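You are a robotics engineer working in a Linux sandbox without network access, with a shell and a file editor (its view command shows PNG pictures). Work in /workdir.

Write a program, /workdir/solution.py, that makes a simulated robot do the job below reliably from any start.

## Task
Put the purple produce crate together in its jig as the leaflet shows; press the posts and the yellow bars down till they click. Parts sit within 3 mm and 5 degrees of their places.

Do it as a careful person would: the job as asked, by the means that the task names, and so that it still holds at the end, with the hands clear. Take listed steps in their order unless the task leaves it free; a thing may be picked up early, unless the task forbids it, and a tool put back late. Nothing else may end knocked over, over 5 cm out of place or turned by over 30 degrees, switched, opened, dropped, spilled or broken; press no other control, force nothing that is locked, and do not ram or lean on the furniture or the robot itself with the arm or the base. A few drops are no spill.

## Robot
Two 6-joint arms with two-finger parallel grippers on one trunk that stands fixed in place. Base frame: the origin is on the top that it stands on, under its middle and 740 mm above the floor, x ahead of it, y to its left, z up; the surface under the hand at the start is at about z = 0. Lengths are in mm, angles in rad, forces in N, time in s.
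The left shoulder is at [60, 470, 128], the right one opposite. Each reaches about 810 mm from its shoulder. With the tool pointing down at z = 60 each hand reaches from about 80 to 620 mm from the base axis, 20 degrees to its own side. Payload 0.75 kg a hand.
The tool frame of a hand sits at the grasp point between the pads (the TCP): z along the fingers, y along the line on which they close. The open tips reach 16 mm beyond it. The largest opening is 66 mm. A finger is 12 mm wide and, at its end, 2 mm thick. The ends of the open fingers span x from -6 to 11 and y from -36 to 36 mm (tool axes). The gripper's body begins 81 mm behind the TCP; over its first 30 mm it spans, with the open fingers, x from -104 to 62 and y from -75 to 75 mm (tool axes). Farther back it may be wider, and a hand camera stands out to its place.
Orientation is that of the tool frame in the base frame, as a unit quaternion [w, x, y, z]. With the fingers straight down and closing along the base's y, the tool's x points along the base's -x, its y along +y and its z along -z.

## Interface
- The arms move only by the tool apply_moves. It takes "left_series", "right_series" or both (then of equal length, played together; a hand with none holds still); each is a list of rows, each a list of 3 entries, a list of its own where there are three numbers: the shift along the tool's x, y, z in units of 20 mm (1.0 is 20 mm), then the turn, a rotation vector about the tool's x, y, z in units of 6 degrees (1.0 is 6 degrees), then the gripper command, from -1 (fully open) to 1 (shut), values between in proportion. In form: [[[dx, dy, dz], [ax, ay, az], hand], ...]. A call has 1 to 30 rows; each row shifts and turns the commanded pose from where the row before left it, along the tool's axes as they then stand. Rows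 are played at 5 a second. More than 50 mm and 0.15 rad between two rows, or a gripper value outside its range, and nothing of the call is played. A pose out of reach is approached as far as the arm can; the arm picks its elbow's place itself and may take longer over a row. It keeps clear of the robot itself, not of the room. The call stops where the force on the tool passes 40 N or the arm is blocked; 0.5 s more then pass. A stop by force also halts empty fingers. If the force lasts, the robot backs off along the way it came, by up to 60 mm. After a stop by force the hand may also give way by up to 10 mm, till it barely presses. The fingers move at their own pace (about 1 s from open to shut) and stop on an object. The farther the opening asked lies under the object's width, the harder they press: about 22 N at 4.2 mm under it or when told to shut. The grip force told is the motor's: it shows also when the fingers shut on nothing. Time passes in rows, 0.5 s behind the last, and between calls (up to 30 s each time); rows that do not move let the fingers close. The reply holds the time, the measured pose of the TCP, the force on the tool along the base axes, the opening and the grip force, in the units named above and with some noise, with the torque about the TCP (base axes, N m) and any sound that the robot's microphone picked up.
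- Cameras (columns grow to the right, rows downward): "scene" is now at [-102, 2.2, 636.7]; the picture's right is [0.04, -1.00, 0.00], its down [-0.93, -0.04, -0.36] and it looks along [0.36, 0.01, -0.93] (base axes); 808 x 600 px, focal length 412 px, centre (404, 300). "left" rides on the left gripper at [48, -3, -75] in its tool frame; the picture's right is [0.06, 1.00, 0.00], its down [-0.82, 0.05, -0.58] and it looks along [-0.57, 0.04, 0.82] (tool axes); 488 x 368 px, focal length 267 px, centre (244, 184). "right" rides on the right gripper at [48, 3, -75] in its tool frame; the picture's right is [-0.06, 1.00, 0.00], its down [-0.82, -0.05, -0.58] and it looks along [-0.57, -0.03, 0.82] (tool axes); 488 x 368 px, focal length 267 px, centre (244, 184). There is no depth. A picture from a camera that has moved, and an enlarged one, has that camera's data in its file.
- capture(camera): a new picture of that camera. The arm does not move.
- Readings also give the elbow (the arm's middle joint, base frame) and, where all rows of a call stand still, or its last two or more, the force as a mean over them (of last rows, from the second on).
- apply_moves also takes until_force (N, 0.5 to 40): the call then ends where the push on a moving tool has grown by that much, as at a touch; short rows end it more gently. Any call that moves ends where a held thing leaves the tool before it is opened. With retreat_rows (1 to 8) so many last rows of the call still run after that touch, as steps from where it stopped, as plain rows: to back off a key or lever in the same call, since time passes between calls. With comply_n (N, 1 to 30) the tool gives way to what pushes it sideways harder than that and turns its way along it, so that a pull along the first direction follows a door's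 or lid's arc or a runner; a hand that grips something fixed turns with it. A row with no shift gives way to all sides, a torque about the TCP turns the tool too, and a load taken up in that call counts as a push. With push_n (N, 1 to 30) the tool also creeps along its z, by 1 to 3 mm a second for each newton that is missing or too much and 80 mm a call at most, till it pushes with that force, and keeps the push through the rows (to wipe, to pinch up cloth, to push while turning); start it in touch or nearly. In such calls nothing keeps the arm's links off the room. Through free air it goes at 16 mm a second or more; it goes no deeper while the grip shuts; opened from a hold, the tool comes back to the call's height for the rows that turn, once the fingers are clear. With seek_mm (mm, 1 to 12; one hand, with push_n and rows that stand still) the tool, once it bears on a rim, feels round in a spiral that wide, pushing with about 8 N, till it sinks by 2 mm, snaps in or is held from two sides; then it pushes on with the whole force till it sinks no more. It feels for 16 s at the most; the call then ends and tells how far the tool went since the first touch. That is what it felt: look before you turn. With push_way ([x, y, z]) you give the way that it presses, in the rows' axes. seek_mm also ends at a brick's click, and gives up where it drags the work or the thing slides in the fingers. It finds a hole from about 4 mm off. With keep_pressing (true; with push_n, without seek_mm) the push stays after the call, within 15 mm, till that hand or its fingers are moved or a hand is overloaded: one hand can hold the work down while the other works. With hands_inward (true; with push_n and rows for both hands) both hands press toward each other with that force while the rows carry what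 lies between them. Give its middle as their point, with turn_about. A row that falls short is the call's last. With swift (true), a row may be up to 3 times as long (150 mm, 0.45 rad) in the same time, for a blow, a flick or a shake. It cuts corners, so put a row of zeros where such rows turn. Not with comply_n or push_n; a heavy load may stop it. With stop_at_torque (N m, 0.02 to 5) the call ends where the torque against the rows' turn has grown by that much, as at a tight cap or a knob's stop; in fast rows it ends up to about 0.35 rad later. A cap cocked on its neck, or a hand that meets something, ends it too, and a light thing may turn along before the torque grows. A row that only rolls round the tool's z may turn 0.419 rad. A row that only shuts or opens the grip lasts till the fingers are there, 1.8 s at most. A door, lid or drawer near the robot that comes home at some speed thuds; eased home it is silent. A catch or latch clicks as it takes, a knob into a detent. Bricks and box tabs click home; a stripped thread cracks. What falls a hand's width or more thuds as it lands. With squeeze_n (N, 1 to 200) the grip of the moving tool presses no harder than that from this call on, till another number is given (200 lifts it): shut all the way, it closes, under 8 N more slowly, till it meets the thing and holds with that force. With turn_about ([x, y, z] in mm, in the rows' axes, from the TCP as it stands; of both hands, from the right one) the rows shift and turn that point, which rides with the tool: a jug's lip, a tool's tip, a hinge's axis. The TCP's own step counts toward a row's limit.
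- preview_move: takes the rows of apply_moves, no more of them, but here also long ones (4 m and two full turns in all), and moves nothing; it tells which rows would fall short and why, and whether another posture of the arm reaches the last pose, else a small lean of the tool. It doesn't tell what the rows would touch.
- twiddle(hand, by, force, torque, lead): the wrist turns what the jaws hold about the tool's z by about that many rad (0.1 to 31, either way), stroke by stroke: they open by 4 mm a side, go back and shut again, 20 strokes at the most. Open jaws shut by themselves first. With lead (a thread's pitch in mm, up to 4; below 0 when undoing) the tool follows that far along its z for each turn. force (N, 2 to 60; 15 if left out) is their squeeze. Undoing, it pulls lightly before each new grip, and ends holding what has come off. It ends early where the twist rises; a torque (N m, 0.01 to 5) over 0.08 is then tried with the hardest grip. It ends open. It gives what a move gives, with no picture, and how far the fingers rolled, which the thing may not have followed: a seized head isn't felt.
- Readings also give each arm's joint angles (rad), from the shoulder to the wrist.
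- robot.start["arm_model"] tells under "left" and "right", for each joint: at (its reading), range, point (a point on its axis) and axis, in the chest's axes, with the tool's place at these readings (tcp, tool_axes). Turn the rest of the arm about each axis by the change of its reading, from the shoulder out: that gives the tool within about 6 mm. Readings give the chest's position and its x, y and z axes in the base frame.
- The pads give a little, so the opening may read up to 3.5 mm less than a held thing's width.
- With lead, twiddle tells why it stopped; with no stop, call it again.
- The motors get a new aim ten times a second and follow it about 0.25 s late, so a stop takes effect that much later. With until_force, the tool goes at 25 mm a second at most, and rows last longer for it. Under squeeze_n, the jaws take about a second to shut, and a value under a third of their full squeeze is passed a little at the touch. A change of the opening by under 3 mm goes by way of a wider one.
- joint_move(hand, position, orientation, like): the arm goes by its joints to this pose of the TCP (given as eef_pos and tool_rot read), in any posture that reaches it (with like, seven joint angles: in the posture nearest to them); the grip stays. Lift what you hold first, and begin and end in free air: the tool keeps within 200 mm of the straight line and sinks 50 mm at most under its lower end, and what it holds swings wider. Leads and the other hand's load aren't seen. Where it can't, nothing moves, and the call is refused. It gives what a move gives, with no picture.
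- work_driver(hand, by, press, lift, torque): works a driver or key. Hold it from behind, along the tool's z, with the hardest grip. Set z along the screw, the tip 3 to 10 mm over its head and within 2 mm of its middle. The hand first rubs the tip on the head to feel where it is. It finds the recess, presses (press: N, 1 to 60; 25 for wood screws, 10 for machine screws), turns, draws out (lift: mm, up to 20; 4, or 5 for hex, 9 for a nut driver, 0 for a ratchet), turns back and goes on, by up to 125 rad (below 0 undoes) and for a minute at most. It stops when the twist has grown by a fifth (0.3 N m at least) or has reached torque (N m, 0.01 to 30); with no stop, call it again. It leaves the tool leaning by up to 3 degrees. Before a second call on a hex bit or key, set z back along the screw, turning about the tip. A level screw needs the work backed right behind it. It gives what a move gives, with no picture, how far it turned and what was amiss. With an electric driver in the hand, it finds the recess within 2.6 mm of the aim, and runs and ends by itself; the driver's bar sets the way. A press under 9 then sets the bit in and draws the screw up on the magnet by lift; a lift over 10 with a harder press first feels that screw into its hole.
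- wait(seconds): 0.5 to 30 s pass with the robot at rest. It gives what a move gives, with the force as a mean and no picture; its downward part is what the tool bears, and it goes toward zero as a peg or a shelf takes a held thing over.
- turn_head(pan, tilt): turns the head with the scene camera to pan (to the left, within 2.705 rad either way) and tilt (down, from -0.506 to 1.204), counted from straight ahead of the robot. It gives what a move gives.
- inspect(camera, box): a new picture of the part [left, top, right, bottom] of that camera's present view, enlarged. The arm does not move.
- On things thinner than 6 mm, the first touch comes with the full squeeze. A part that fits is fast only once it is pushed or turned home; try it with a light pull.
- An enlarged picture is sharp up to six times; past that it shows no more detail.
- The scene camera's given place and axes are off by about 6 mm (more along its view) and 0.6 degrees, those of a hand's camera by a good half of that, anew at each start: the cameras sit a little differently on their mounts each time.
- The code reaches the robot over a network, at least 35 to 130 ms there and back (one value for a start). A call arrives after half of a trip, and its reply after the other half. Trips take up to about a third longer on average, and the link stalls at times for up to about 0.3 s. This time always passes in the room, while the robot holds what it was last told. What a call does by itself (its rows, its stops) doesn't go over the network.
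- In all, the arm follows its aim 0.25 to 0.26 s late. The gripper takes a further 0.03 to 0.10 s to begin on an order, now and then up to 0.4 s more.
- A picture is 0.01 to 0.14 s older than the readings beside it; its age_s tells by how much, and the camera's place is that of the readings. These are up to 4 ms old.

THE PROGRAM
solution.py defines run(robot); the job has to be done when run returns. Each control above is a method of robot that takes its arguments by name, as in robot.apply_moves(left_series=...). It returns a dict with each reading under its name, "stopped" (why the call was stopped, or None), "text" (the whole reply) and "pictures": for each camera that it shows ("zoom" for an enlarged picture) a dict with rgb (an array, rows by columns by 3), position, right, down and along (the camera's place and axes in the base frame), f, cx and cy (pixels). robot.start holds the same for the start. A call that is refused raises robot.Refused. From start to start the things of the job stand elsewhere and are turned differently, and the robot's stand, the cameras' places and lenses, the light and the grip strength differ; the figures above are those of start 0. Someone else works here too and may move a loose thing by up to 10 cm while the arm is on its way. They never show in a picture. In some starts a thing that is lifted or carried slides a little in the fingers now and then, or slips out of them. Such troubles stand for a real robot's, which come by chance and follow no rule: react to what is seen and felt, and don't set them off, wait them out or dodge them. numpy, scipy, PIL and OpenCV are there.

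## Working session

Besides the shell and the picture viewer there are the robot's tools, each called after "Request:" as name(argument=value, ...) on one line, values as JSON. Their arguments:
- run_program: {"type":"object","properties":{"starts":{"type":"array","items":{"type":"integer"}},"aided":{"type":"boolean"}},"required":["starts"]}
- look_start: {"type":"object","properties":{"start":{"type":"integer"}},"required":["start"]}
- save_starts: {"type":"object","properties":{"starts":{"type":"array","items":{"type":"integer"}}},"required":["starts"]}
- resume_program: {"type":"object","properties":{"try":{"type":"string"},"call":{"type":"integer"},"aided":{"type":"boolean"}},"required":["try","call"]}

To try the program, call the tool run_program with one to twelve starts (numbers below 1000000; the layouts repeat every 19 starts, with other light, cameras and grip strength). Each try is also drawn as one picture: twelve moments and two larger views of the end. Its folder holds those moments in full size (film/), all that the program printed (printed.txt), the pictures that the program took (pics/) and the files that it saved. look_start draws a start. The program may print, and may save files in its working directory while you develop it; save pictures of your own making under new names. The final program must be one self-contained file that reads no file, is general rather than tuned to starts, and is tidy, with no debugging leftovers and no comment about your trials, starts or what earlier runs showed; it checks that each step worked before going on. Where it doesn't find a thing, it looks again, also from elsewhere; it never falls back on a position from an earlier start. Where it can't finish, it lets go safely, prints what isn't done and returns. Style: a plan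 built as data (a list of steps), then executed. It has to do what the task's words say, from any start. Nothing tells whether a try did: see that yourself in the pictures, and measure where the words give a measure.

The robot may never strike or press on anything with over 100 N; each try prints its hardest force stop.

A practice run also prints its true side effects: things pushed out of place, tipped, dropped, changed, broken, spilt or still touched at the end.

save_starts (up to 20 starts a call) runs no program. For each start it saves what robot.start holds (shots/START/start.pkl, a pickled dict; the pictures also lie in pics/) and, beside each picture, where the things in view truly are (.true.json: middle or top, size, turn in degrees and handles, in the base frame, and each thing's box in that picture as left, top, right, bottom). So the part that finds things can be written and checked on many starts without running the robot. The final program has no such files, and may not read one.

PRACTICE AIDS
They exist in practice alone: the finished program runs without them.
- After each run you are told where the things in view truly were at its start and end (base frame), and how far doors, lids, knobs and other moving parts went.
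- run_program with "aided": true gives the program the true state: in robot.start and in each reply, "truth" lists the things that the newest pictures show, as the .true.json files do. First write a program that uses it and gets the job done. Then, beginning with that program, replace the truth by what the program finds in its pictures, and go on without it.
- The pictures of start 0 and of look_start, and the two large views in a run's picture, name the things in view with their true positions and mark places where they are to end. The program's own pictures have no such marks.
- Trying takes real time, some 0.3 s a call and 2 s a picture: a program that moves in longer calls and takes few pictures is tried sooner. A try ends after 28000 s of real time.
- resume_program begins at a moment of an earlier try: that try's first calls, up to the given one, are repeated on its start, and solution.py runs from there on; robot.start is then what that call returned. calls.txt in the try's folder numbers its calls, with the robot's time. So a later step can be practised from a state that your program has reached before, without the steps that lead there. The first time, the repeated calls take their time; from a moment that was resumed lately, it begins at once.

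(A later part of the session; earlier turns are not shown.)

```bash
cd /workdir; cat src/f_skills.py
```

```text
# ---------------------------------------------------------------- grasps

CLEAR = 146.0  # nothing on the table is this high, the leaflet aside
CARRY = {"post": 152, "long wall": 146, "short wall": 146, "bar": 170}  # height of a carried part's underside
WIDTH = {"post": 24, "long wall": 10, "short wall": 10, "bar": 28}
OPENING = {"post": 42, "long wall": 34, "short wall": 34, "bar": 54}
FOOT_RADIUS = 112.0  # an arm's foot reaches out this far above the table
FLOOR_PLAY = spread((0.7, 0.7, 0.01), (0.01, 0.01, 0.3))


def grasp(kind, along=0.0, tilt=0.0):
    """The tool's pose in the part's frame.  The hand's camera is on the -x side;
    a tilt leans the hand toward +x, so that the camera looks more steeply down."""
    height = {"post": 62, "bar": 2.5}.get(kind, 70)
    return shift(along, 0, height) @ turn(y=tilt * DEG) @ DOWN @ shift(z=-16)


def grasps(kind):
    """The usual grasps of a part, each with a cost."""
    far = {"post": 0, "short wall": 45}.get(kind, 60)
    tilts = (0, 15) if kind == "post" else (0, 8, -8, 16, -16, 26, -26, 36, 45)
    return [(grasp(kind, along, tilt), (tilt / 30) ** 2 + (along / 25) ** 2) for along in range(-far, far + 1, 15) for tilt in tilts]


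def likenesses(kind):
    """The turns that leave a part looking the same."""
    return [turn(z=k * np.pi / 2) for k in range(0, 4, 1 if kind == "post" else 2)]


class Handler(Bench):
    """Takes parts up, carries them and puts them down."""

    # -- choosing

    def gap(self, points, name):
        """The least gap between these points and all things but the one named."""
        x, y, z = points.T
        gaps = [np.min(np.hypot(x + 0.157 * z, y) - np.where(z < 25, 45, 28)),  # the camera's pole
                np.min((345 + 0.72 * z - x) * 0.81 + 1000 * (z > 275))]  # the leaflet
        for arm in self.arms.values():
            foot = arm.chain.points[0]
            gaps.append(np.min(np.maximum(np.hypot(x - foot[0], y - foot[1]) - np.where(z < 105, FOOT_RADIUS, 50), z - 168)))
        poses = self.state()
        gaps += [shape_of(other).distance(carry(inv(poses[other]), points))
                 for other in [*KIT, "block", "stand"] if other in poses and other != name]
        return min(gaps)

    def cost(self, arm, name, part, hand):
        """How bad it is to hold a part so at this pose, and at carrying height over it."""
        kind = kind_of(name)
        strain = max(arm.strain(part @ hand), arm.strain(level(part, max(CARRY[kind], part[2, 3])) @ hand))
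        if strain == np.inf:
            return strain
        gap = self.gap(carry(part @ hand, hand_skin(OPENING[kind])), name)
        return strain + (max(12 - gap, 0) / 5) ** 2 + 3 * max(4 - gap, 0)

    def best_turn(self, arm, name, part, hand, watched=False):
        """The cheapest of a part's like poses, with its cost.  Where the scene camera
        is to watch, the hand's bulky side had better point away from it."""
        options = [part @ like for like in likenesses(kind_of(name))]
        costs = [self.cost(arm, name, p, hand) + watched * 0.5 * (1 + (p @ hand)[0, 0]) for p in options]
        return options[int(np.argmin(costs))], min(costs)

    def best_grasp(self, arm, name, options, place=None):
        """The best of some grasps for taking a part and, if a place is given, for putting it there."""
        best, least = options[0][0], np.inf
        for hand, cost in sorted(options, key=lambda option: option[1]):
            for part in [self.poses[name]] + ([] if place is None else [self.poses["floor"] @ place]):
                if cost < least:
                    cost += self.best_turn(arm, name, part, hand)[1]
            if cost < least:
                best, least = hand, cost
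        note('best_grasp', arm.side, name, least, six(best @ shift(z=16) @ DOWN))
        return best, least

    # -- taking

    def aim_at(self, arm, name, reach):
        """Looks at a part with the hand's camera and puts the hand's pose right."""
        names = [n for n in self.stocked if KIT[n][1] == KIT[name][1]] if name in self.stocked else [name]
        things = {n: spread((0.7, 0.7, 0.3), (0.7, 0.7, 1)) for n in names}
        poses, covariance, match = self.observe(arm, things, [(arm.side, self.view(arm.side))], reaches=(reach, 8, 5, 3))
        note('aim_at', name, match, 'tool', six(inv(arm.tool) @ poses[arm.side]), 'part', six(inv(self.poses[name]) @ poses[name]))
        if match[name] < 0.45:
            raise Trouble(f"{name} is not where it was")
        self.accept(arm, poses, covariance)

    def grip(self, arm, name, hand):
        """Comes down over a part and shuts the fingers on it."""
        kind = kind_of(name)
        self.poses[name] = part = self.best_turn(arm, name, self.poses[name], hand)[0]
        hover = shape_of(name).boxes[..., 2].max() - (hand @ shift(z=16))[2, 3] + (40 if kind == "bar" else 22)
        arm.open_to(OPENING[kind])
        above = part @ shift(z=hover) @ hand
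        arm.travel(shift(z=max(CLEAR + 35 - above[2, 3], 0)) @ above)
        arm.go(above, pace=15)
        self.aim_at(arm, name, 18)
        arm.glide(self.poses[name] @ shift(z=hover - 14) @ hand)
        arm.glide(self.poses[name] @ shift(z=2) @ hand, pace=6)
        self.aim_at(arm, name, 14)
        if np.linalg.norm(offset(self.poses[name] @ hand, arm.tool)[:3]) > 1.8:
            arm.settle(self.poses[name] @ hand, 1.2, 3)
        arm.fingers(0)
        note('gripped', name, arm.opening, 'miss', six(inv(self.poses[name] @ hand) @ arm.tool))
        if not WIDTH[kind] - 4.5 < arm.opening < WIDTH[kind] + 2:
            raise Trouble(f"the fingers missed {name}")
        arm.load, arm.hold = name, inv(arm.tool) @ self.poses[name]
        arm.hold[1, 3] -= carry(arm.hold, (hand @ shift(z=10))[:3, 3])[1]
        self.stocked.discard(name)

    def way_out(self, arm, part):
        """A pose for a low part from which it can rise without catching under the arm's foot."""
        name, foot = arm.load, arm.chain.points[0]
        skin = shape_of(name).skin(12)

        def distance(trial):
            return np.linalg.norm(carry(trial, skin)[:, :2] - foot[:2], axis=1).min()

        if distance(part) > FOOT_RADIUS + 8:
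            return part
        away = np.sign((part[:3, 3] - foot) @ part[:3, 0])
        pitch = shift(-89 * away) @ turn(y=-9 * DEG * away) @ shift(89 * away) if kind_of(name) == "bar" else np.eye(4)
        moves = [(x, y, yaw) for x in range(0, 85, 4) for y in (0, -10, 10, -20, 20) for yaw in (0, -10, 10)]
        trials = [(part @ shift(x * away, y) @ turn(z=yaw * DEG) @ pitch, x + 2 * abs(y) + 2 * abs(yaw)) for x, y, yaw in moves]
        trials = [(trial, cost + 10 * max(12 - self.gap(carry(trial, skin), name), 0))
                  for trial, cost in trials if FOOT_RADIUS + 8 < distance(trial) < FOOT_RADIUS + 16]
        return min(trials, key=lambda item: item[1])[0] if trials else part

    def take(self, arm, name, hand):
        """Grips a part and lifts it clear."""
        self.grip(arm, name, hand)
        kind = kind_of(name)
        part = shift(z=6 if kind == "bar" else 28) @ arm.tool @ arm.hold
        out = self.way_out(arm, part)
        note('way_out', six(inv(part) @ out))
        if kind != "bar" or out is not part:
            arm.glide(part @ inv(arm.hold))
        if out is not part:
            arm.glide(out @ inv(arm.hold))
        self.check_hold(arm)
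        arm.go(shift(z=40) @ out @ inv(arm.hold), level(out @ shift(z=60 * (kind == "post")), CARRY[kind]) @ inv(arm.hold), pace=15, high=True)
        self.watch_load(arm)

    # -- carrying

    def check_hold(self, arm):
        if arm.opening < WIDTH[kind_of(arm.load)] - 5:
            raise Trouble(f"{arm.load} slipped")

    def watch_load(self, arm):
        """Makes sure, by the hand's camera, of how the part sits in the fingers."""
        self.check_hold(arm)
        if self.find_load(arm, [(arm.side, self.view(arm.side))]) < 0.45:
            raise Trouble(f"{arm.load} is not seen in the hand")

    def measure(self, arm, place, points):
        """Finds how the held part stands to the crate.  The scene camera looks at these points of the part."""
        name = arm.load
        self.check_hold(arm)
        views = [(arm.side, self.view(arm.side)), ("scene", self.view("scene", carry(arm.tool @ arm.hold, points)))]
        things = {"floor": FLOOR_PLAY, **{n: spread(0.3, 0.2) for n in self.placed}}
        self.find_load(arm, views[:1])
        poses, covariance, match = self.observe(arm, things, views)
        note('measure', name, {k: match[k] for k in (name, 'floor')}, 'at', six(inv(poses["floor"] @ place) @ poses[name]), '\n      hold', six(inv(arm.hold) @ inv(poses[arm.side]) @ poses[name]),
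             'tool', six(inv(arm.tool) @ poses[arm.side]), 'floor', six(inv(self.poses["floor"]) @ poses["floor"])[[0, 1, 5]])
        if match[name] < 0.45 or match["floor"] < 0.45:
            raise Trouble(f"{name} is not seen in the hand")
        self.accept(arm, poses, covariance)

    def tool_for(self, arm, place):
        return self.poses["floor"] @ place @ inv(arm.hold)

    def miss(self, arm, place):
        return offset(self.poses["floor"] @ place, arm.tool @ arm.hold)

    def bring(self, arm, place):
        """Carries the held part over its place.  Returns that place, turned the handiest way."""
        floor = self.poses["floor"]
        part = self.best_turn(arm, arm.load, floor @ place, inv(arm.hold), watched=True)[0]
        arm.travel(level(part, CARRY[kind_of(arm.load)]) @ inv(arm.hold))
        self.check_hold(arm)
        return inv(floor) @ part

    def let_go(self, arm, wider=18):
        """Opens the fingers and draws the hand up."""
        name, part = arm.load, arm.tool @ arm.hold
        arm.fingers(WIDTH[kind_of(name)] + wider)
        arm.load, self.poses[name] = None, part
        arm.glide(shift(z=30) @ arm.tool, pace=6, strict=False)
        arm.rise(CLEAR + 40)

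    def set_down(self, arm, place):
        """Stands a post, or lays a bar, at a place from which a hand can take it anew."""
        name, place = arm.load, self.bring(arm, place)
        arm.go(self.tool_for(arm, place @ shift(z=20)), pace=18)
        self.measure(arm, place, WATCHED[kind_of(name)])
        arm.settle(self.tool_for(arm, place @ shift(z=7)), 1.5, 2, arm.hold[:3, 3])
        arm.glide(self.tool_for(arm, place @ shift(z=-1.5)), pace=2, free=False)
        note('set down', six(nudge(np.eye(4), self.miss(arm, place))))
        self.let_go(arm, 28)
        self.poses[name] = level(self.poses[name], FLOOR_TOP + place[2, 3])
        arm.park()

    def hand_over(self, giver, taker, hand):
        """Passes a wall from hand to hand above the crate."""
        name = giver.load
        meeting = shift(self.poses["floor"][0, 3], 0, CLEAR + 6) @ turn(z=giver.sign * np.pi / 2)
        giver.travel(meeting @ inv(giver.hold))
        self.measure(giver, inv(self.poses["floor"]) @ meeting, shape_of(name).corners())
        goal = self.state()[name] @ turn(z=np.pi) @ hand
        taker.open_to(OPENING[kind_of(name)])
        taker.travel(goal @ shift(-40, 0, -60))
        taker.go(goal @ shift(z=-45), pace=12)
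        for back in (35, 0):
            poses, covariance, match = self.observe(taker, {"floor": FLOOR_PLAY, name: None}, [(taker.side, self.view(taker.side))],
                                                    reaches=(18, 10, 5, 3))
            note('hand_over', match, six(inv(taker.tool) @ poses[taker.side]))
            if match[name] < 0.45:
                raise Trouble(f"the {taker.side} hand does not see {name}")
            self.accept(taker, poses, covariance)
            taker.glide(goal @ shift(z=-back))
        taker.fingers(0)
        note('taken', taker.opening, six(inv(goal) @ taker.tool))
        if not WIDTH[kind_of(name)] - 4.5 < taker.opening < WIDTH[kind_of(name)] + 2:
            raise Trouble(f"the {taker.side} hand missed {name}")
        taker.hold = inv(taker.tool) @ self.state()[name] @ turn(z=np.pi)
        taker.load, giver.load = name, None
        giver.fingers(OPENING[kind_of(name)])
        giver.glide(giver.tool @ shift(z=-45), pace=6)
        giver.park()
        self.watch_load(taker)
```

```bash
cd /workdir; cat src/g_fit.py; cat src/harness.py
```

```text
# ---------------------------------------------------------------- fitting the parts

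def block_of_points(xs, ys, zs):
    return np.array([(x, y, z) for x in xs for y in ys for z in zs], float)


# What the scene camera is to show of a part on its way in.
WATCHED = {"post": block_of_points((-30, 30), (-30, 30), (-10, 40)),
           "long wall": block_of_points((-128, 128), (-12, 12), (-40, WALL_HEIGHT)),
           "short wall": block_of_points((-88, 88), (-12, 12), (-40, WALL_HEIGHT)),
           "bar": block_of_points((-95, 95), (-16, 16), (-40, 20))}


class Fitter(Handler):
    """Puts the parts in their places."""

    def calibrate(self, arm):
        """Learns the arm's errors from a few pictures of the crate's floor."""
        arm.fingers(66)
        fingers_seen, hand_seen = self.find_fingers(arm), False
        for x, y, yaw in ((0, 90, 90), (-60, 60, 0), (-20, 120, 45)):
            arm.travel(self.poses["floor"] @ shift(x, y * arm.sign, 190) @ turn(z=-arm.sign * yaw * DEG) @ DOWN)
            fingers_seen = fingers_seen or self.find_fingers(arm)
            hand_seen = self.find_hand(arm) or hand_seen
        arm.park()
        if not (fingers_seen and hand_seen):
            raise Trouble(f"the {arm.side} camera's pictures make no sense")

    def prepare(self):
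        for arm in self.arms.values():
            arm.park()
        if not self.find_floor():
            raise Trouble("the crate's floor is not to be seen")
        self.find_holder("stand"), self.find_holder("block"), self.find_bars(["bar 1", "bar 2"])
        for arm in self.arms.values():
            self.calibrate(arm)

    # -- getting a part into the right hand

    def locate(self, kind):
        """The name of a part of this kind that is still to be fitted, freshly found."""
        names = [name for name in KIT if kind_of(name) == kind and name not in self.placed]
        for name in names:
            if name in self.rested:
                poses, match = self.refine([name], [self.close_up(name)], spread((3, 3, 0.1), (0.1, 0.1, 5)))
                note('rested', name, match, six(inv(self.poses[name]) @ poses[name]))
                if match > 0.45:
                    self.poses[name] = poses[name]
                    return name
                self.rested.discard(name)
        if kind == "bar" and self.find_bars(names):
            return names[0]
        names = [name for name in names if name in self.stocked]
        if names and self.find_holder(KIT[names[0]][1]):
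            names = [name for name in names if name in self.stocked]
            if kind == "post":
                return min(names, key=lambda name: self.best_turn(self.arms["right"], name, self.poses[name], grasp(kind))[1])
            return names[-1]
        raise Trouble(f"no {kind} is to be seen")

    def relay(self, kind):
        """Where both hands reach a part: a post on the floor, a bar across the long walls."""
        y = np.clip(-self.poses["floor"][1, 3], -50, 50)
        return shift(-SOCKET_X, y) if kind == "post" else shift(0, y, WALL_HEIGHT)

    def fetch(self, kind, place):
        """Gets a part into the hand that is to fit it, and returns that arm."""
        arm, other = (self.arms[side] for side in (("left", "right") if place[1, 3] > -50 else ("right", "left")))
        for _ in range(3):
            if arm.load:
                return arm
            name = self.locate(kind)
            hand, cost = self.best_grasp(arm, name, grasps(kind), place)
            if "wall" in kind:
                helping, extra = self.best_grasp(other, name, [(grasp(kind, 42, tilt), 0.0) for tilt in (45, 36, 28)])
            else:
                helping, extra = self.best_grasp(other, name, grasps(kind), self.relay(kind))
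            if cost < extra + 6:
                self.rested.discard(name)
                self.take(arm, name, hand)
                continue
            self.rested.discard(name)
            self.take(other, name, helping)
            if "wall" in kind:
                self.hand_over(other, arm, grasp(kind, 18, 65 - lean_of(helping @ DOWN) / DEG))
            else:
                self.set_down(other, self.relay(kind))
                self.rested.add(name)
        raise Trouble(f"the {arm.side} hand does not get a {kind}")

    # -- seating: each returns whether the part went home

    def seat_post(self, arm, place):
        arm.go(self.tool_for(arm, place @ shift(z=SOCKET_DEPTH + 15)), pace=18)
        self.measure(arm, place, WATCHED["post"])
        arm.settle(self.tool_for(arm, place @ shift(z=SOCKET_DEPTH + 5)), 0.8, 3, arm.hold[:3, 3])
        arm.heard = ""
        for force in (18, 26):
            arm.play([arm.command] * 3, push_n=force, seek_mm=4)
            arm.adrift = True
            note('seated', six(nudge(np.eye(4), self.miss(arm, place))), arm.heard)
            if "snap" in arm.heard or self.miss(arm, place)[2] > SOCKET_DEPTH - 4:
                break
        return "snap" in arm.heard

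    def seat_wall(self, arm, place):
        kind = kind_of(arm.load)
        half, entry = SHAPES[kind].boxes[0, 1, 0], place @ shift(z=WALL_HEIGHT)

        def dipped(depth, rise, back):
            """The wall with one lower corner so deep in its groove and so far back from its end, and the other end raised."""
            return entry @ shift(half - back, 0, -depth) @ turn(y=rise / (2 * half)) @ shift(-half)

        arm.go(self.tool_for(arm, entry @ shift(z=28)))
        self.measure(arm, entry, WATCHED[kind])
        arm.settle(self.tool_for(arm, dipped(-5, 14, 2)), 0.9, 3, arm.hold[:3, 3])
        self.measure(arm, dipped(-5, 14, 2), WATCHED[kind])
        for stage in ((7, 14, 2), (8, 12, -2), (14, 2, -1.5), (30, 0, 0)):
            arm.glide(self.tool_for(arm, dipped(*stage)), pace=2.5, free=False, strict=False)
            note('dipped', stage, six(nudge(np.eye(4), self.miss(arm, dipped(*stage)))), arm.force)
            if self.miss(arm, dipped(*stage))[2] > 7:
                return False
        self.measure(arm, dipped(30, 0, 0), WATCHED[kind])
        if np.any(np.abs(self.miss(arm, dipped(30, 0, 0))) > (3, 3, 7, 4 * DEG, 3 * DEG, 1.5 * DEG)):
            return False
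        arm.glide(self.tool_for(arm, place @ shift(z=-2)), pace=4, free=False, strict=False)
        note('wall down', six(nudge(np.eye(4), self.miss(arm, place))), arm.force)
        return self.miss(arm, place)[2] < 8

    def seat_bar(self, arm, place):
        arm.go(self.tool_for(arm, place @ shift(z=26)))
        self.measure(arm, place, WATCHED["bar"])
        arm.settle(self.tool_for(arm, place @ shift(z=19)), 0.9, 4, arm.hold[:3, 3])
        arm.heard = ""
        arm.glide(self.tool_for(arm, place @ shift(z=5)), pace=2, free=False, strict=False)
        note('bar on', six(nudge(np.eye(4), self.miss(arm, place))), arm.heard, arm.force)
        for beyond in (1, 6, 10, 14):
            if "snap" in arm.heard or self.miss(arm, place)[2] > 9:
                break
            arm.glide(self.tool_for(arm, place @ shift(z=-beyond)), pace=2, free=False, strict=False)
            note('bar pressed', six(nudge(np.eye(4), self.miss(arm, place))), arm.heard, arm.force)
        arm.relax()
        return "snap" in arm.heard

    def sits_right(self, name):
        """Whether the scene camera shows a part at its place in the crate."""
        self.state()
        view, poses = self.close_up(name), self.state()
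        sights = [self.sight(view, "scene", n) for n in ["floor", *self.placed]]
        ties = [(None, "floor", poses["floor"], FLOOR_PLAY)]
        ties += [("floor", n, place, spread(2, 2) if n == name else spread(0.3, 0.2)) for n, place in self.placed.items()]
        poses = fit(poses, ["floor", *self.placed], sights, ties)[0]
        miss, match = offset(poses["floor"] @ self.placed[name], poses[name]), matches(sights, poses)
        show(sights, poses, 'inspect'); note('inspect', name, {k: match[k] for k in (name, 'floor')}, six(nudge(np.eye(4), miss)))
        self.poses["floor"] = poses["floor"]
        return match[name] > 0.5 and np.linalg.norm(miss[:3]) < 3 and np.linalg.norm(miss[3:]) < 4 * DEG

    def fit_part(self, kind, place):
        arm = self.fetch(kind, place)
        checkpoint(self, 'in hand')
        name, seat = arm.load, {"post": self.seat_post, "bar": self.seat_bar}.get(kind, self.seat_wall)
        place = self.bring(arm, place)
        for _ in range(3):
            if seat(arm, place):
                break
            note('SEAT FAILED', name)
            self.withdraw(arm)
        else:
            raise Trouble(f"{name} does not go in")
        self.let_go(arm)
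        self.placed[name] = place
        arm.park()
        if not self.sits_right(name):
            note('NOT RIGHT', name)

    # -- when something has gone wrong

    def withdraw(self, arm):
        """Draws the hand up out of whatever it is at, with its load if it still has one."""
        if arm.load and arm.opening < WIDTH[kind_of(arm.load)] - 5:
            note('LOST', arm.load, arm.opening)
            self.poses.pop(arm.load, None)
            arm.load = None
        if arm.load:
            arm.rise(arm.tool[2, 3] + CARRY[kind_of(arm.load)] - carry(arm.tool @ arm.hold, shape_of(arm.load).corners())[:, 2].min())
        else:
            arm.fingers(max(arm.opening + 16, 34))
            arm.rise(CLEAR + 40)
        arm.anchor()

    def recover(self):
        for arm in self.arms.values():
            self.withdraw(arm)
            if not arm.load:
                arm.park()


# ---------------------------------------------------------------- the job

LENGTHWISE = turn(z=np.pi / 2)

# The leaflet's steps: what is fitted, its kind, and its place on the crate's floor.
PLAN = [
    ("the far left post", "post", shift(SOCKET_X, SOCKET_Y, -SOCKET_DEPTH)),
    ("the near left post", "post", shift(-SOCKET_X, SOCKET_Y, -SOCKET_DEPTH)),
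    ("the far right post", "post", shift(SOCKET_X, -SOCKET_Y, -SOCKET_DEPTH)),
    ("the near right post", "post", shift(-SOCKET_X, -SOCKET_Y, -SOCKET_DEPTH)),
    ("the far long wall", "long wall", shift(SOCKET_X) @ LENGTHWISE),
    ("the near long wall", "long wall", shift(-SOCKET_X) @ LENGTHWISE),
    ("the left short wall", "short wall", shift(0, SOCKET_Y)),
    ("the right short wall", "short wall", shift(0, -SOCKET_Y)),
    ("the left bar", "bar", shift(0, SOCKET_Y, WALL_HEIGHT)),
    ("the right bar", "bar", shift(0, -SOCKET_Y, WALL_HEIGHT)),
]


# DEV harness ------------------------------------------------------------
import pickle, os, time, traceback
def freeze(o):
    if isinstance(o, Logged): return ('$robot',)
    if type(o).__name__ in ('Arm', 'Chain', 'View') or isinstance(o, Bench):
        d = dict(o.__dict__); d.pop('both', 0)
        if isinstance(o, View): d.pop('rgb', 0); d.pop('tone', 0)
        return ('$obj', type(o).__name__, freeze(d))
    if isinstance(o, dict): return {k: freeze(v) for k, v in o.items() if k != 'pictures'}
    return o
def thaw(o, robot):
    if isinstance(o, tuple) and len(o) and isinstance(o[0], str) and o[0] == '$robot': return robot
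    if isinstance(o, tuple) and len(o) and isinstance(o[0], str) and o[0] == '$obj':
        x = object.__new__(globals()[o[1]]); x.__dict__.update(thaw(o[2], robot)); return x
    if isinstance(o, dict): return {k: thaw(v, robot) for k, v in o.items()}
    return o
class Logged:
    def __init__(s, robot, calls=0):
        s.robot, s.calls, s.start, s.Refused, s.t = robot, calls, robot.start, robot.Refused, 0
        s.offline = getattr(robot, 'offline', False) is True
        if not s.offline:
            s.file = open('replies.pkl', 'wb'); pickle.dump((calls, 'start', {}, robot.start), s.file)
        global LOG; LOG = s
    def __getattr__(s, name):
        f = getattr(s.robot, name)
        def g(**k):
            s.calls += 1
            r = f(**k); s.t = r.get('time', s.t)
            if not s.offline:
                c = dict(r); c['pictures'] = {n: {a: b for a, b in p.items() if a != 'rgb'} for n, p in (r.get('pictures') or {}).items()}
                pickle.dump((s.calls, name, k, c), s.file); s.file.flush()
            return r
        return g
LOG = None
def note(*a):
    a = [{k: round(float(v), 2) for k, v in x.items()} if isinstance(x, dict) else [round(float(v), 2) for v in x] if isinstance(x, list) and x and isinstance(x[0], float) else x for x in a]
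    line = ' '.join(str(round(float(x), 2)) if isinstance(x, (float, np.floating)) else str(x) for x in a)
    if LOG: line = f'[{LOG.calls} {LOG.t:.0f}s] ' + line
    if LOG and not LOG.offline: open('log.txt', 'a').write(line + '\n')
    else: print(line, flush=True)
def checkpoint(bench, tag=''):
    if not LOG.offline: pickle.dump(freeze(bench), open(f'ck_{LOG.calls}.pkl', 'wb'))
    note('== checkpoint', tag)
def restore(robot, run, call, fresh=True):
    b = thaw(pickle.load(open(f'/workdir/runs/{run}/ck_{call}.pkl', 'rb')), Logged(robot, call))
    for a in b.arms.values(): a.both, a.adrift = b.arms, getattr(a, 'adrift', True)
    if fresh:
        b.arms['left'].take_reply(b.robot.wait(seconds=0.5))
        for a in b.arms.values(): a.adrift = True; a.anchor()
    return b
def show(sights, poses, tag=''):
    for k, view in enumerate({id(s.view): s.view for s in sights}.values()):
        z = 2 if view.size[0] < 600 else 1.25
        im = cv2.resize((255 * (view.rgb / 255.) ** 0.6).astype(np.uint8), None, fx=z, fy=z, interpolation=cv2.INTER_CUBIC)
        for s in sights:
            if s.view is not view: continue
            s.search(poses, 4)
            if not len(s.points): continue
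            for a, w in zip(s.project(poses)[2], s.misses(poses, 1.5)[3]):
                cv2.circle(im, tuple(int(round(((x + .5) * z - .5) * 16)) for x in a), 20, (0, 255, 0) if w > .4 else (255, 255, 0) if w > .1 else (255, 0, 0), -1, cv2.LINE_AA, 4)
        d = '/workdir/tmp/show' if LOG is None or LOG.offline else 'show'
        os.makedirs(d, exist_ok=True)
        cv2.imwrite(f'{d}/{LOG.calls if LOG else 0:04d}_{tag}{k}.jpg'.replace(' ', ''), im[..., ::-1], [cv2.IMWRITE_JPEG_QUALITY, 80])
def said(reply):
    keep = [l for l in reply['text'].split('\n') if not any(w in l for w in ('left_', 'right_', 'chest', 'head pan', 'time:', 'joints allow'))]
    return ' | '.join(keep)[:400]
def laglog(arm, way, aim):
    if not LOG.offline: open('lag.txt', 'a').write(' '.join(str(round(float(v), 5)) for v in np.r_[arm.sign, bool(arm.load), arm.angles, way, aim - arm.angles]) + '\n')
```

```bash
cd /workdir; cat src/dev.py tmp/t19.py tmp/ev.sh tmp/pv.py tmp/t16.py tmp/t11.py; ls shots | head -50; ls runs/015_start29 | head -30
```

```text
import numpy as np, json, cv2, glob, pickle
from PIL import Image
def load(path):
    path=path.replace('.png','').replace('.json','')
    d=json.load(open(path+'.json'))
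    d={k:(np.array(v) if isinstance(v,list) else v) for k,v in d.items()}
    d['rgb']=np.array(Image.open(path+'.png').convert('RGB'))
    return d
def backproj(p,u,v,z):
    d=p['along']+p['right']*(u-p['cx'])/p['f']+p['down']*(v-p['cy'])/p['f']
    return p['position']+d*(z-p['position'][2])/d[2]
def bright(rgb,g=0.55):
    return (255*(rgb/255.)**g).astype(np.uint8)
def tile(ims,cols,path,size=None):
    ims=[cv2.resize(i,size,interpolation=cv2.INTER_AREA) if size else i for i in ims]
    h=max(i.shape[0] for i in ims); w=max(i.shape[1] for i in ims)
    W=np.zeros((h*((len(ims)+cols-1)//cols),w*cols,3),np.uint8)
    for k,i in enumerate(ims):
        W[(k//cols)*h:(k//cols)*h+i.shape[0],(k%cols)*w:(k%cols)*w+i.shape[1]]=i
    Image.fromarray(W).save(path)
def draw(view,sights,poses,width=1.5,g=0.6,scale=1):
    im=cv2.resize(bright(view.rgb,g),None,fx=scale,fy=scale,interpolation=cv2.INTER_CUBIC)
    for s in sights:
        if s.view is not view: continue
        s.search(poses,4)
        if not len(s.points): continue
        _,_,at,_,_=s.project(poses); _,_,gap,w=s.misses(poses,width)
        for a,ww in zip(at,w):
            c=(0,255,0) if ww>0.4 else ((255,255,0) if ww>0.1 else (255,0,0))
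            cv2.circle(im,tuple(int(round(((x+.5)*scale-.5)*16)) for x in a),18,c,-1,cv2.LINE_AA,4)
    return im
np.set_printoptions(precision=2,suppress=True,linewidth=170)
def six(T):
    from scipy.spatial.transform import Rotation
    return np.r_[T[:3,3],np.degrees(Rotation.from_matrix(T[:3,:3]).as_rotvec())]
class Fake:
    """Offline robot: serves the start pictures, enlarging by interpolation."""
    def __init__(s,n): s.start=pickle.load(open(f'/workdir/shots/{n}/start.pkl','rb')); s.truth=json.load(open(f'/workdir/shots/{n}/pics/000_scene.true.json'))['things']
    def capture(s,camera): return {'pictures':{camera:s.start['pictures'][camera]}}
    def inspect(s,camera,box):
        p=dict(s.start['pictures'][camera]); h,w=p['rgb'].shape[:2]; k=min(w/(box[2]-box[0]),h/(box[3]-box[1]),1.5)
        p['rgb']=cv2.resize(p['rgb'][box[1]:box[3],box[0]:box[2]],None,fx=k,fy=k,interpolation=cv2.INTER_CUBIC)
        p['f']*=k; p['cx']=(p['cx']-box[0])*k; p['cy']=(p['cy']-box[1])*k
        return {'pictures':{'zoom':p}}
class Replay:
    """Offline robot: plays back the replies of a run from a call on."""
    offline=True
    class Refused(Exception): pass
    class End(BaseException): pass
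    def __init__(s,run,call=0):
        s.dir=f'/workdir/runs/{run}'; s.log={}; f=open(s.dir+'/replies.pkl','rb'); s.n=call
        while True:
            try: c,name,k,r=pickle.load(f)
            except Exception: break
            if name=='start': s.start=r; s.first=c
            else: s.log[c]=(name,k,r)
    def reply(s,n):
        r=dict(s.log[n][2])
        for cam,p in r['pictures'].items():
            files=sorted(glob.glob(f'{s.dir}/pics/*_{cam}.png'),key=lambda f:int(f.split('/')[-1].split('_')[0]))
            calls=[c for c,v in s.log.items() if cam in v[2]['pictures']]
            g=[files[calls.index(n)-len(calls)]]
            p['rgb']=np.array(Image.open(g[0]).convert('RGB'))
        return r
    def __getattr__(s,name):
        def g(**k):
            s.n+=1
            if s.n not in s.log or s.log[s.n][0]!=name: raise Replay.End(f'call {s.n}: {name} vs {s.log.get(s.n,[None])[0]}')
            return s.reply(s.n)
        return g
"""find_load on the pictures of earlier runs"""
import sys,time,re; sys.path[:0]=['/workdir','/workdir/src']
import lib; from lib import *
import dev
def at(run,ck,calls):
    r=dev.Replay(run,ck); b=restore(r,run,ck,False); lib.LOG.offline=True
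    arm=[a for a in b.arms.values() if a.load][0]
    for c in calls:
        k=max(x for x in r.log if x<c and 'left_eef_pos' in r.log[x][2])
        for a in b.arms.values(): a.note(r.log[k][2])
        v=View(r.reply(c)['pictures'][arm.side]); h=arm.hold.copy(); t=time.time(); lib.LOG.calls=c
        b.find_load(arm,[(arm.side,v)]); arm.hold=h
if __name__=='__main__':
    import glob
    for run in sys.argv[1:]:
        L=open(f'/workdir/runs/{run}/log.txt').read().split('\n'); print(run)
        for i,l in enumerate(L):
            if 'checkpoint in hand' in l:
                ck=int(l[1:].split()[0]); m=[x for x in L[i:] if ' measure ' in x][0]
                at(run,ck,[int(m[1:].split()[0])-1])
#!/bin/bash
for d in "$@"; do echo "== $d"; grep -E 'TROUBLE|FAILED|NOT RIGHT|LOST|CRASH|GAVE|FINISHED|find_load|thud|pop|force on|crack|short of|RECOVER' $d/log.txt | cut -c1-210; done
"""pv.py run cols width first last : pictures of these calls"""
import sys; sys.path[:0]=['/workdir/src']
from dev import *
r=Replay(sys.argv[1]); w=int(sys.argv[3]); ims=[]
for a in sys.argv[4:]:
    lo,hi=(a.split('-')*2)[:2]
    for c in range(int(lo),int(hi)+1):
        if c in r.log:
            for cam,p in r.reply(c)['pictures'].items():
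                im=cv2.resize(bright(p['rgb'],0.65),(w,w*3//4),interpolation=cv2.INTER_AREA); cv2.putText(im,f'{c} {cam}',(4,14),0,0.5,(255,0,255),1,cv2.LINE_AA); ims.append(im)
tile(ims,int(sys.argv[2]),'/workdir/tmp/a.png')
import sys,time; sys.path[:0]=['/workdir','/workdir/src']
import lib; from lib import *
import dev
lib.note=lambda *a:None; lib.show=lambda *a:None
def truth(b,f):
    k={'long crate wall':'long wall','short crate wall':'short wall','stacking bar':'bar','corner post':'post'}; cnt={}
    for t in f.truth:
        c=t['centre']; yaw=t['yaw']*DEG+(np.pi/2 if t['size'][1]>t['size'][0] else 0)
        if t['name'] in k:
            kk=k[t['name']]; cnt[kk]=cnt.get(kk,0)+1; b.poses[f'{kk} {cnt[kk]}']=shift(c[0],c[1],t['foot_top_z'][0])@turn(z=yaw)
        elif t['name']=='crate floor': b.poses['floor']=shift(c[0],c[1],24)
        elif t['name']=='post block': b.poses['block']=shift(c[0],c[1])@turn(z=t['yaw']*DEG)
        elif t['name']=='wall stand': b.poses['stand']=shift(c[0],c[1])@turn(z=t['yaw']*DEG+np.pi/2)
if __name__=='__main__':
  for n in range(19):
    f=dev.Fake(n); b=Fitter(f); truth(b,f); L,R=b.arms['left'],b.arms['right']; out=[]; t0=time.time()
    for i,(label,kind,place) in enumerate(PLAN):
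        names=[m for m in KIT if kind_of(m)==kind and m not in b.placed]
        name=min(names,key=lambda m:b.best_turn(R,m,b.poses[m],grasp(kind))[1]) if kind=='post' else names[-1] if 'long' in kind else names[0]
        if kind=='long wall': name=names[0]
        arm,other=(L,R) if place[1,3]>-50 else (R,L)
        h,c=b.best_grasp(arm,name,grasps(kind),place)
        h2,c2=b.best_grasp(other,name,[(grasp(kind,42,45),0),(grasp(kind,42,35),0)]) if 'wall' in kind else b.best_grasp(other,name,grasps(kind),b.relay(kind))
        s=f'{c:.1f}' if c<c2+6 else f'({c2:.1f})'
        if kind=='bar':
            R.load=name; R.hold=inv(R.tool)@b.poses[name]; p=shift(z=6)@b.poses[name]; o=b.way_out(R,p); R.load=None
            if o is not p: s+=str(np.round(six(inv(p)@o)[[0,1,5]]).astype(int))+f'g{b.gap(carry(o,SHAPES["bar"].skin(12)),name):.0f}'
        out.append(s); b.placed[name]=place
    print(n,' '.join(out),f'{time.time()-t0:.0f}s')
import sys,time; sys.path[:0]=['/workdir','/workdir/src']
import lib
from lib import *; from dev import *
if len(sys.argv)>3: lib.note=lambda *a:None
for s in range(int(sys.argv[1]),int(sys.argv[2])):
    r=Fake(s); b=Bench(r); t=time.time()
    ok=[b.find_floor(),b.find_holder('block'),b.find_holder('stand'),b.find_bars(['bar 1','bar 2'])]
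    f=[x for x in r.truth if x['name']=='crate floor'][0]; W=shift(*f['centre'][:2],24)@inv(b.poses['floor'])
    err=[]
    for n in KIT:
        if n in b.poses:
            c=carry(W@b.poses[n],(0,0,{'post':61,'bar':10}.get(kind_of(n),47)))
            err.append(min(np.linalg.norm(c-x['centre']) for x in r.truth if kind_of(n).split()[0] in x['name']))
    print(s,ok,np.round(err,1),round(time.time()-t),flush=True)
0
1
10
11
12
13
14
15
16
17
18
2
3
4
5
6
7
8
9
calls.txt
ck_119.pkl
ck_132.pkl
ck_146.pkl
ck_159.pkl
ck_172.pkl
ck_188.pkl
ck_189.pkl
ck_203.pkl
ck_204.pkl
ck_225.pkl
ck_32.pkl
ck_69.pkl
ck_82.pkl
film
film.png
lag.txt
log.txt
pics
printed.txt
replies.pkl
show
solution.py
```

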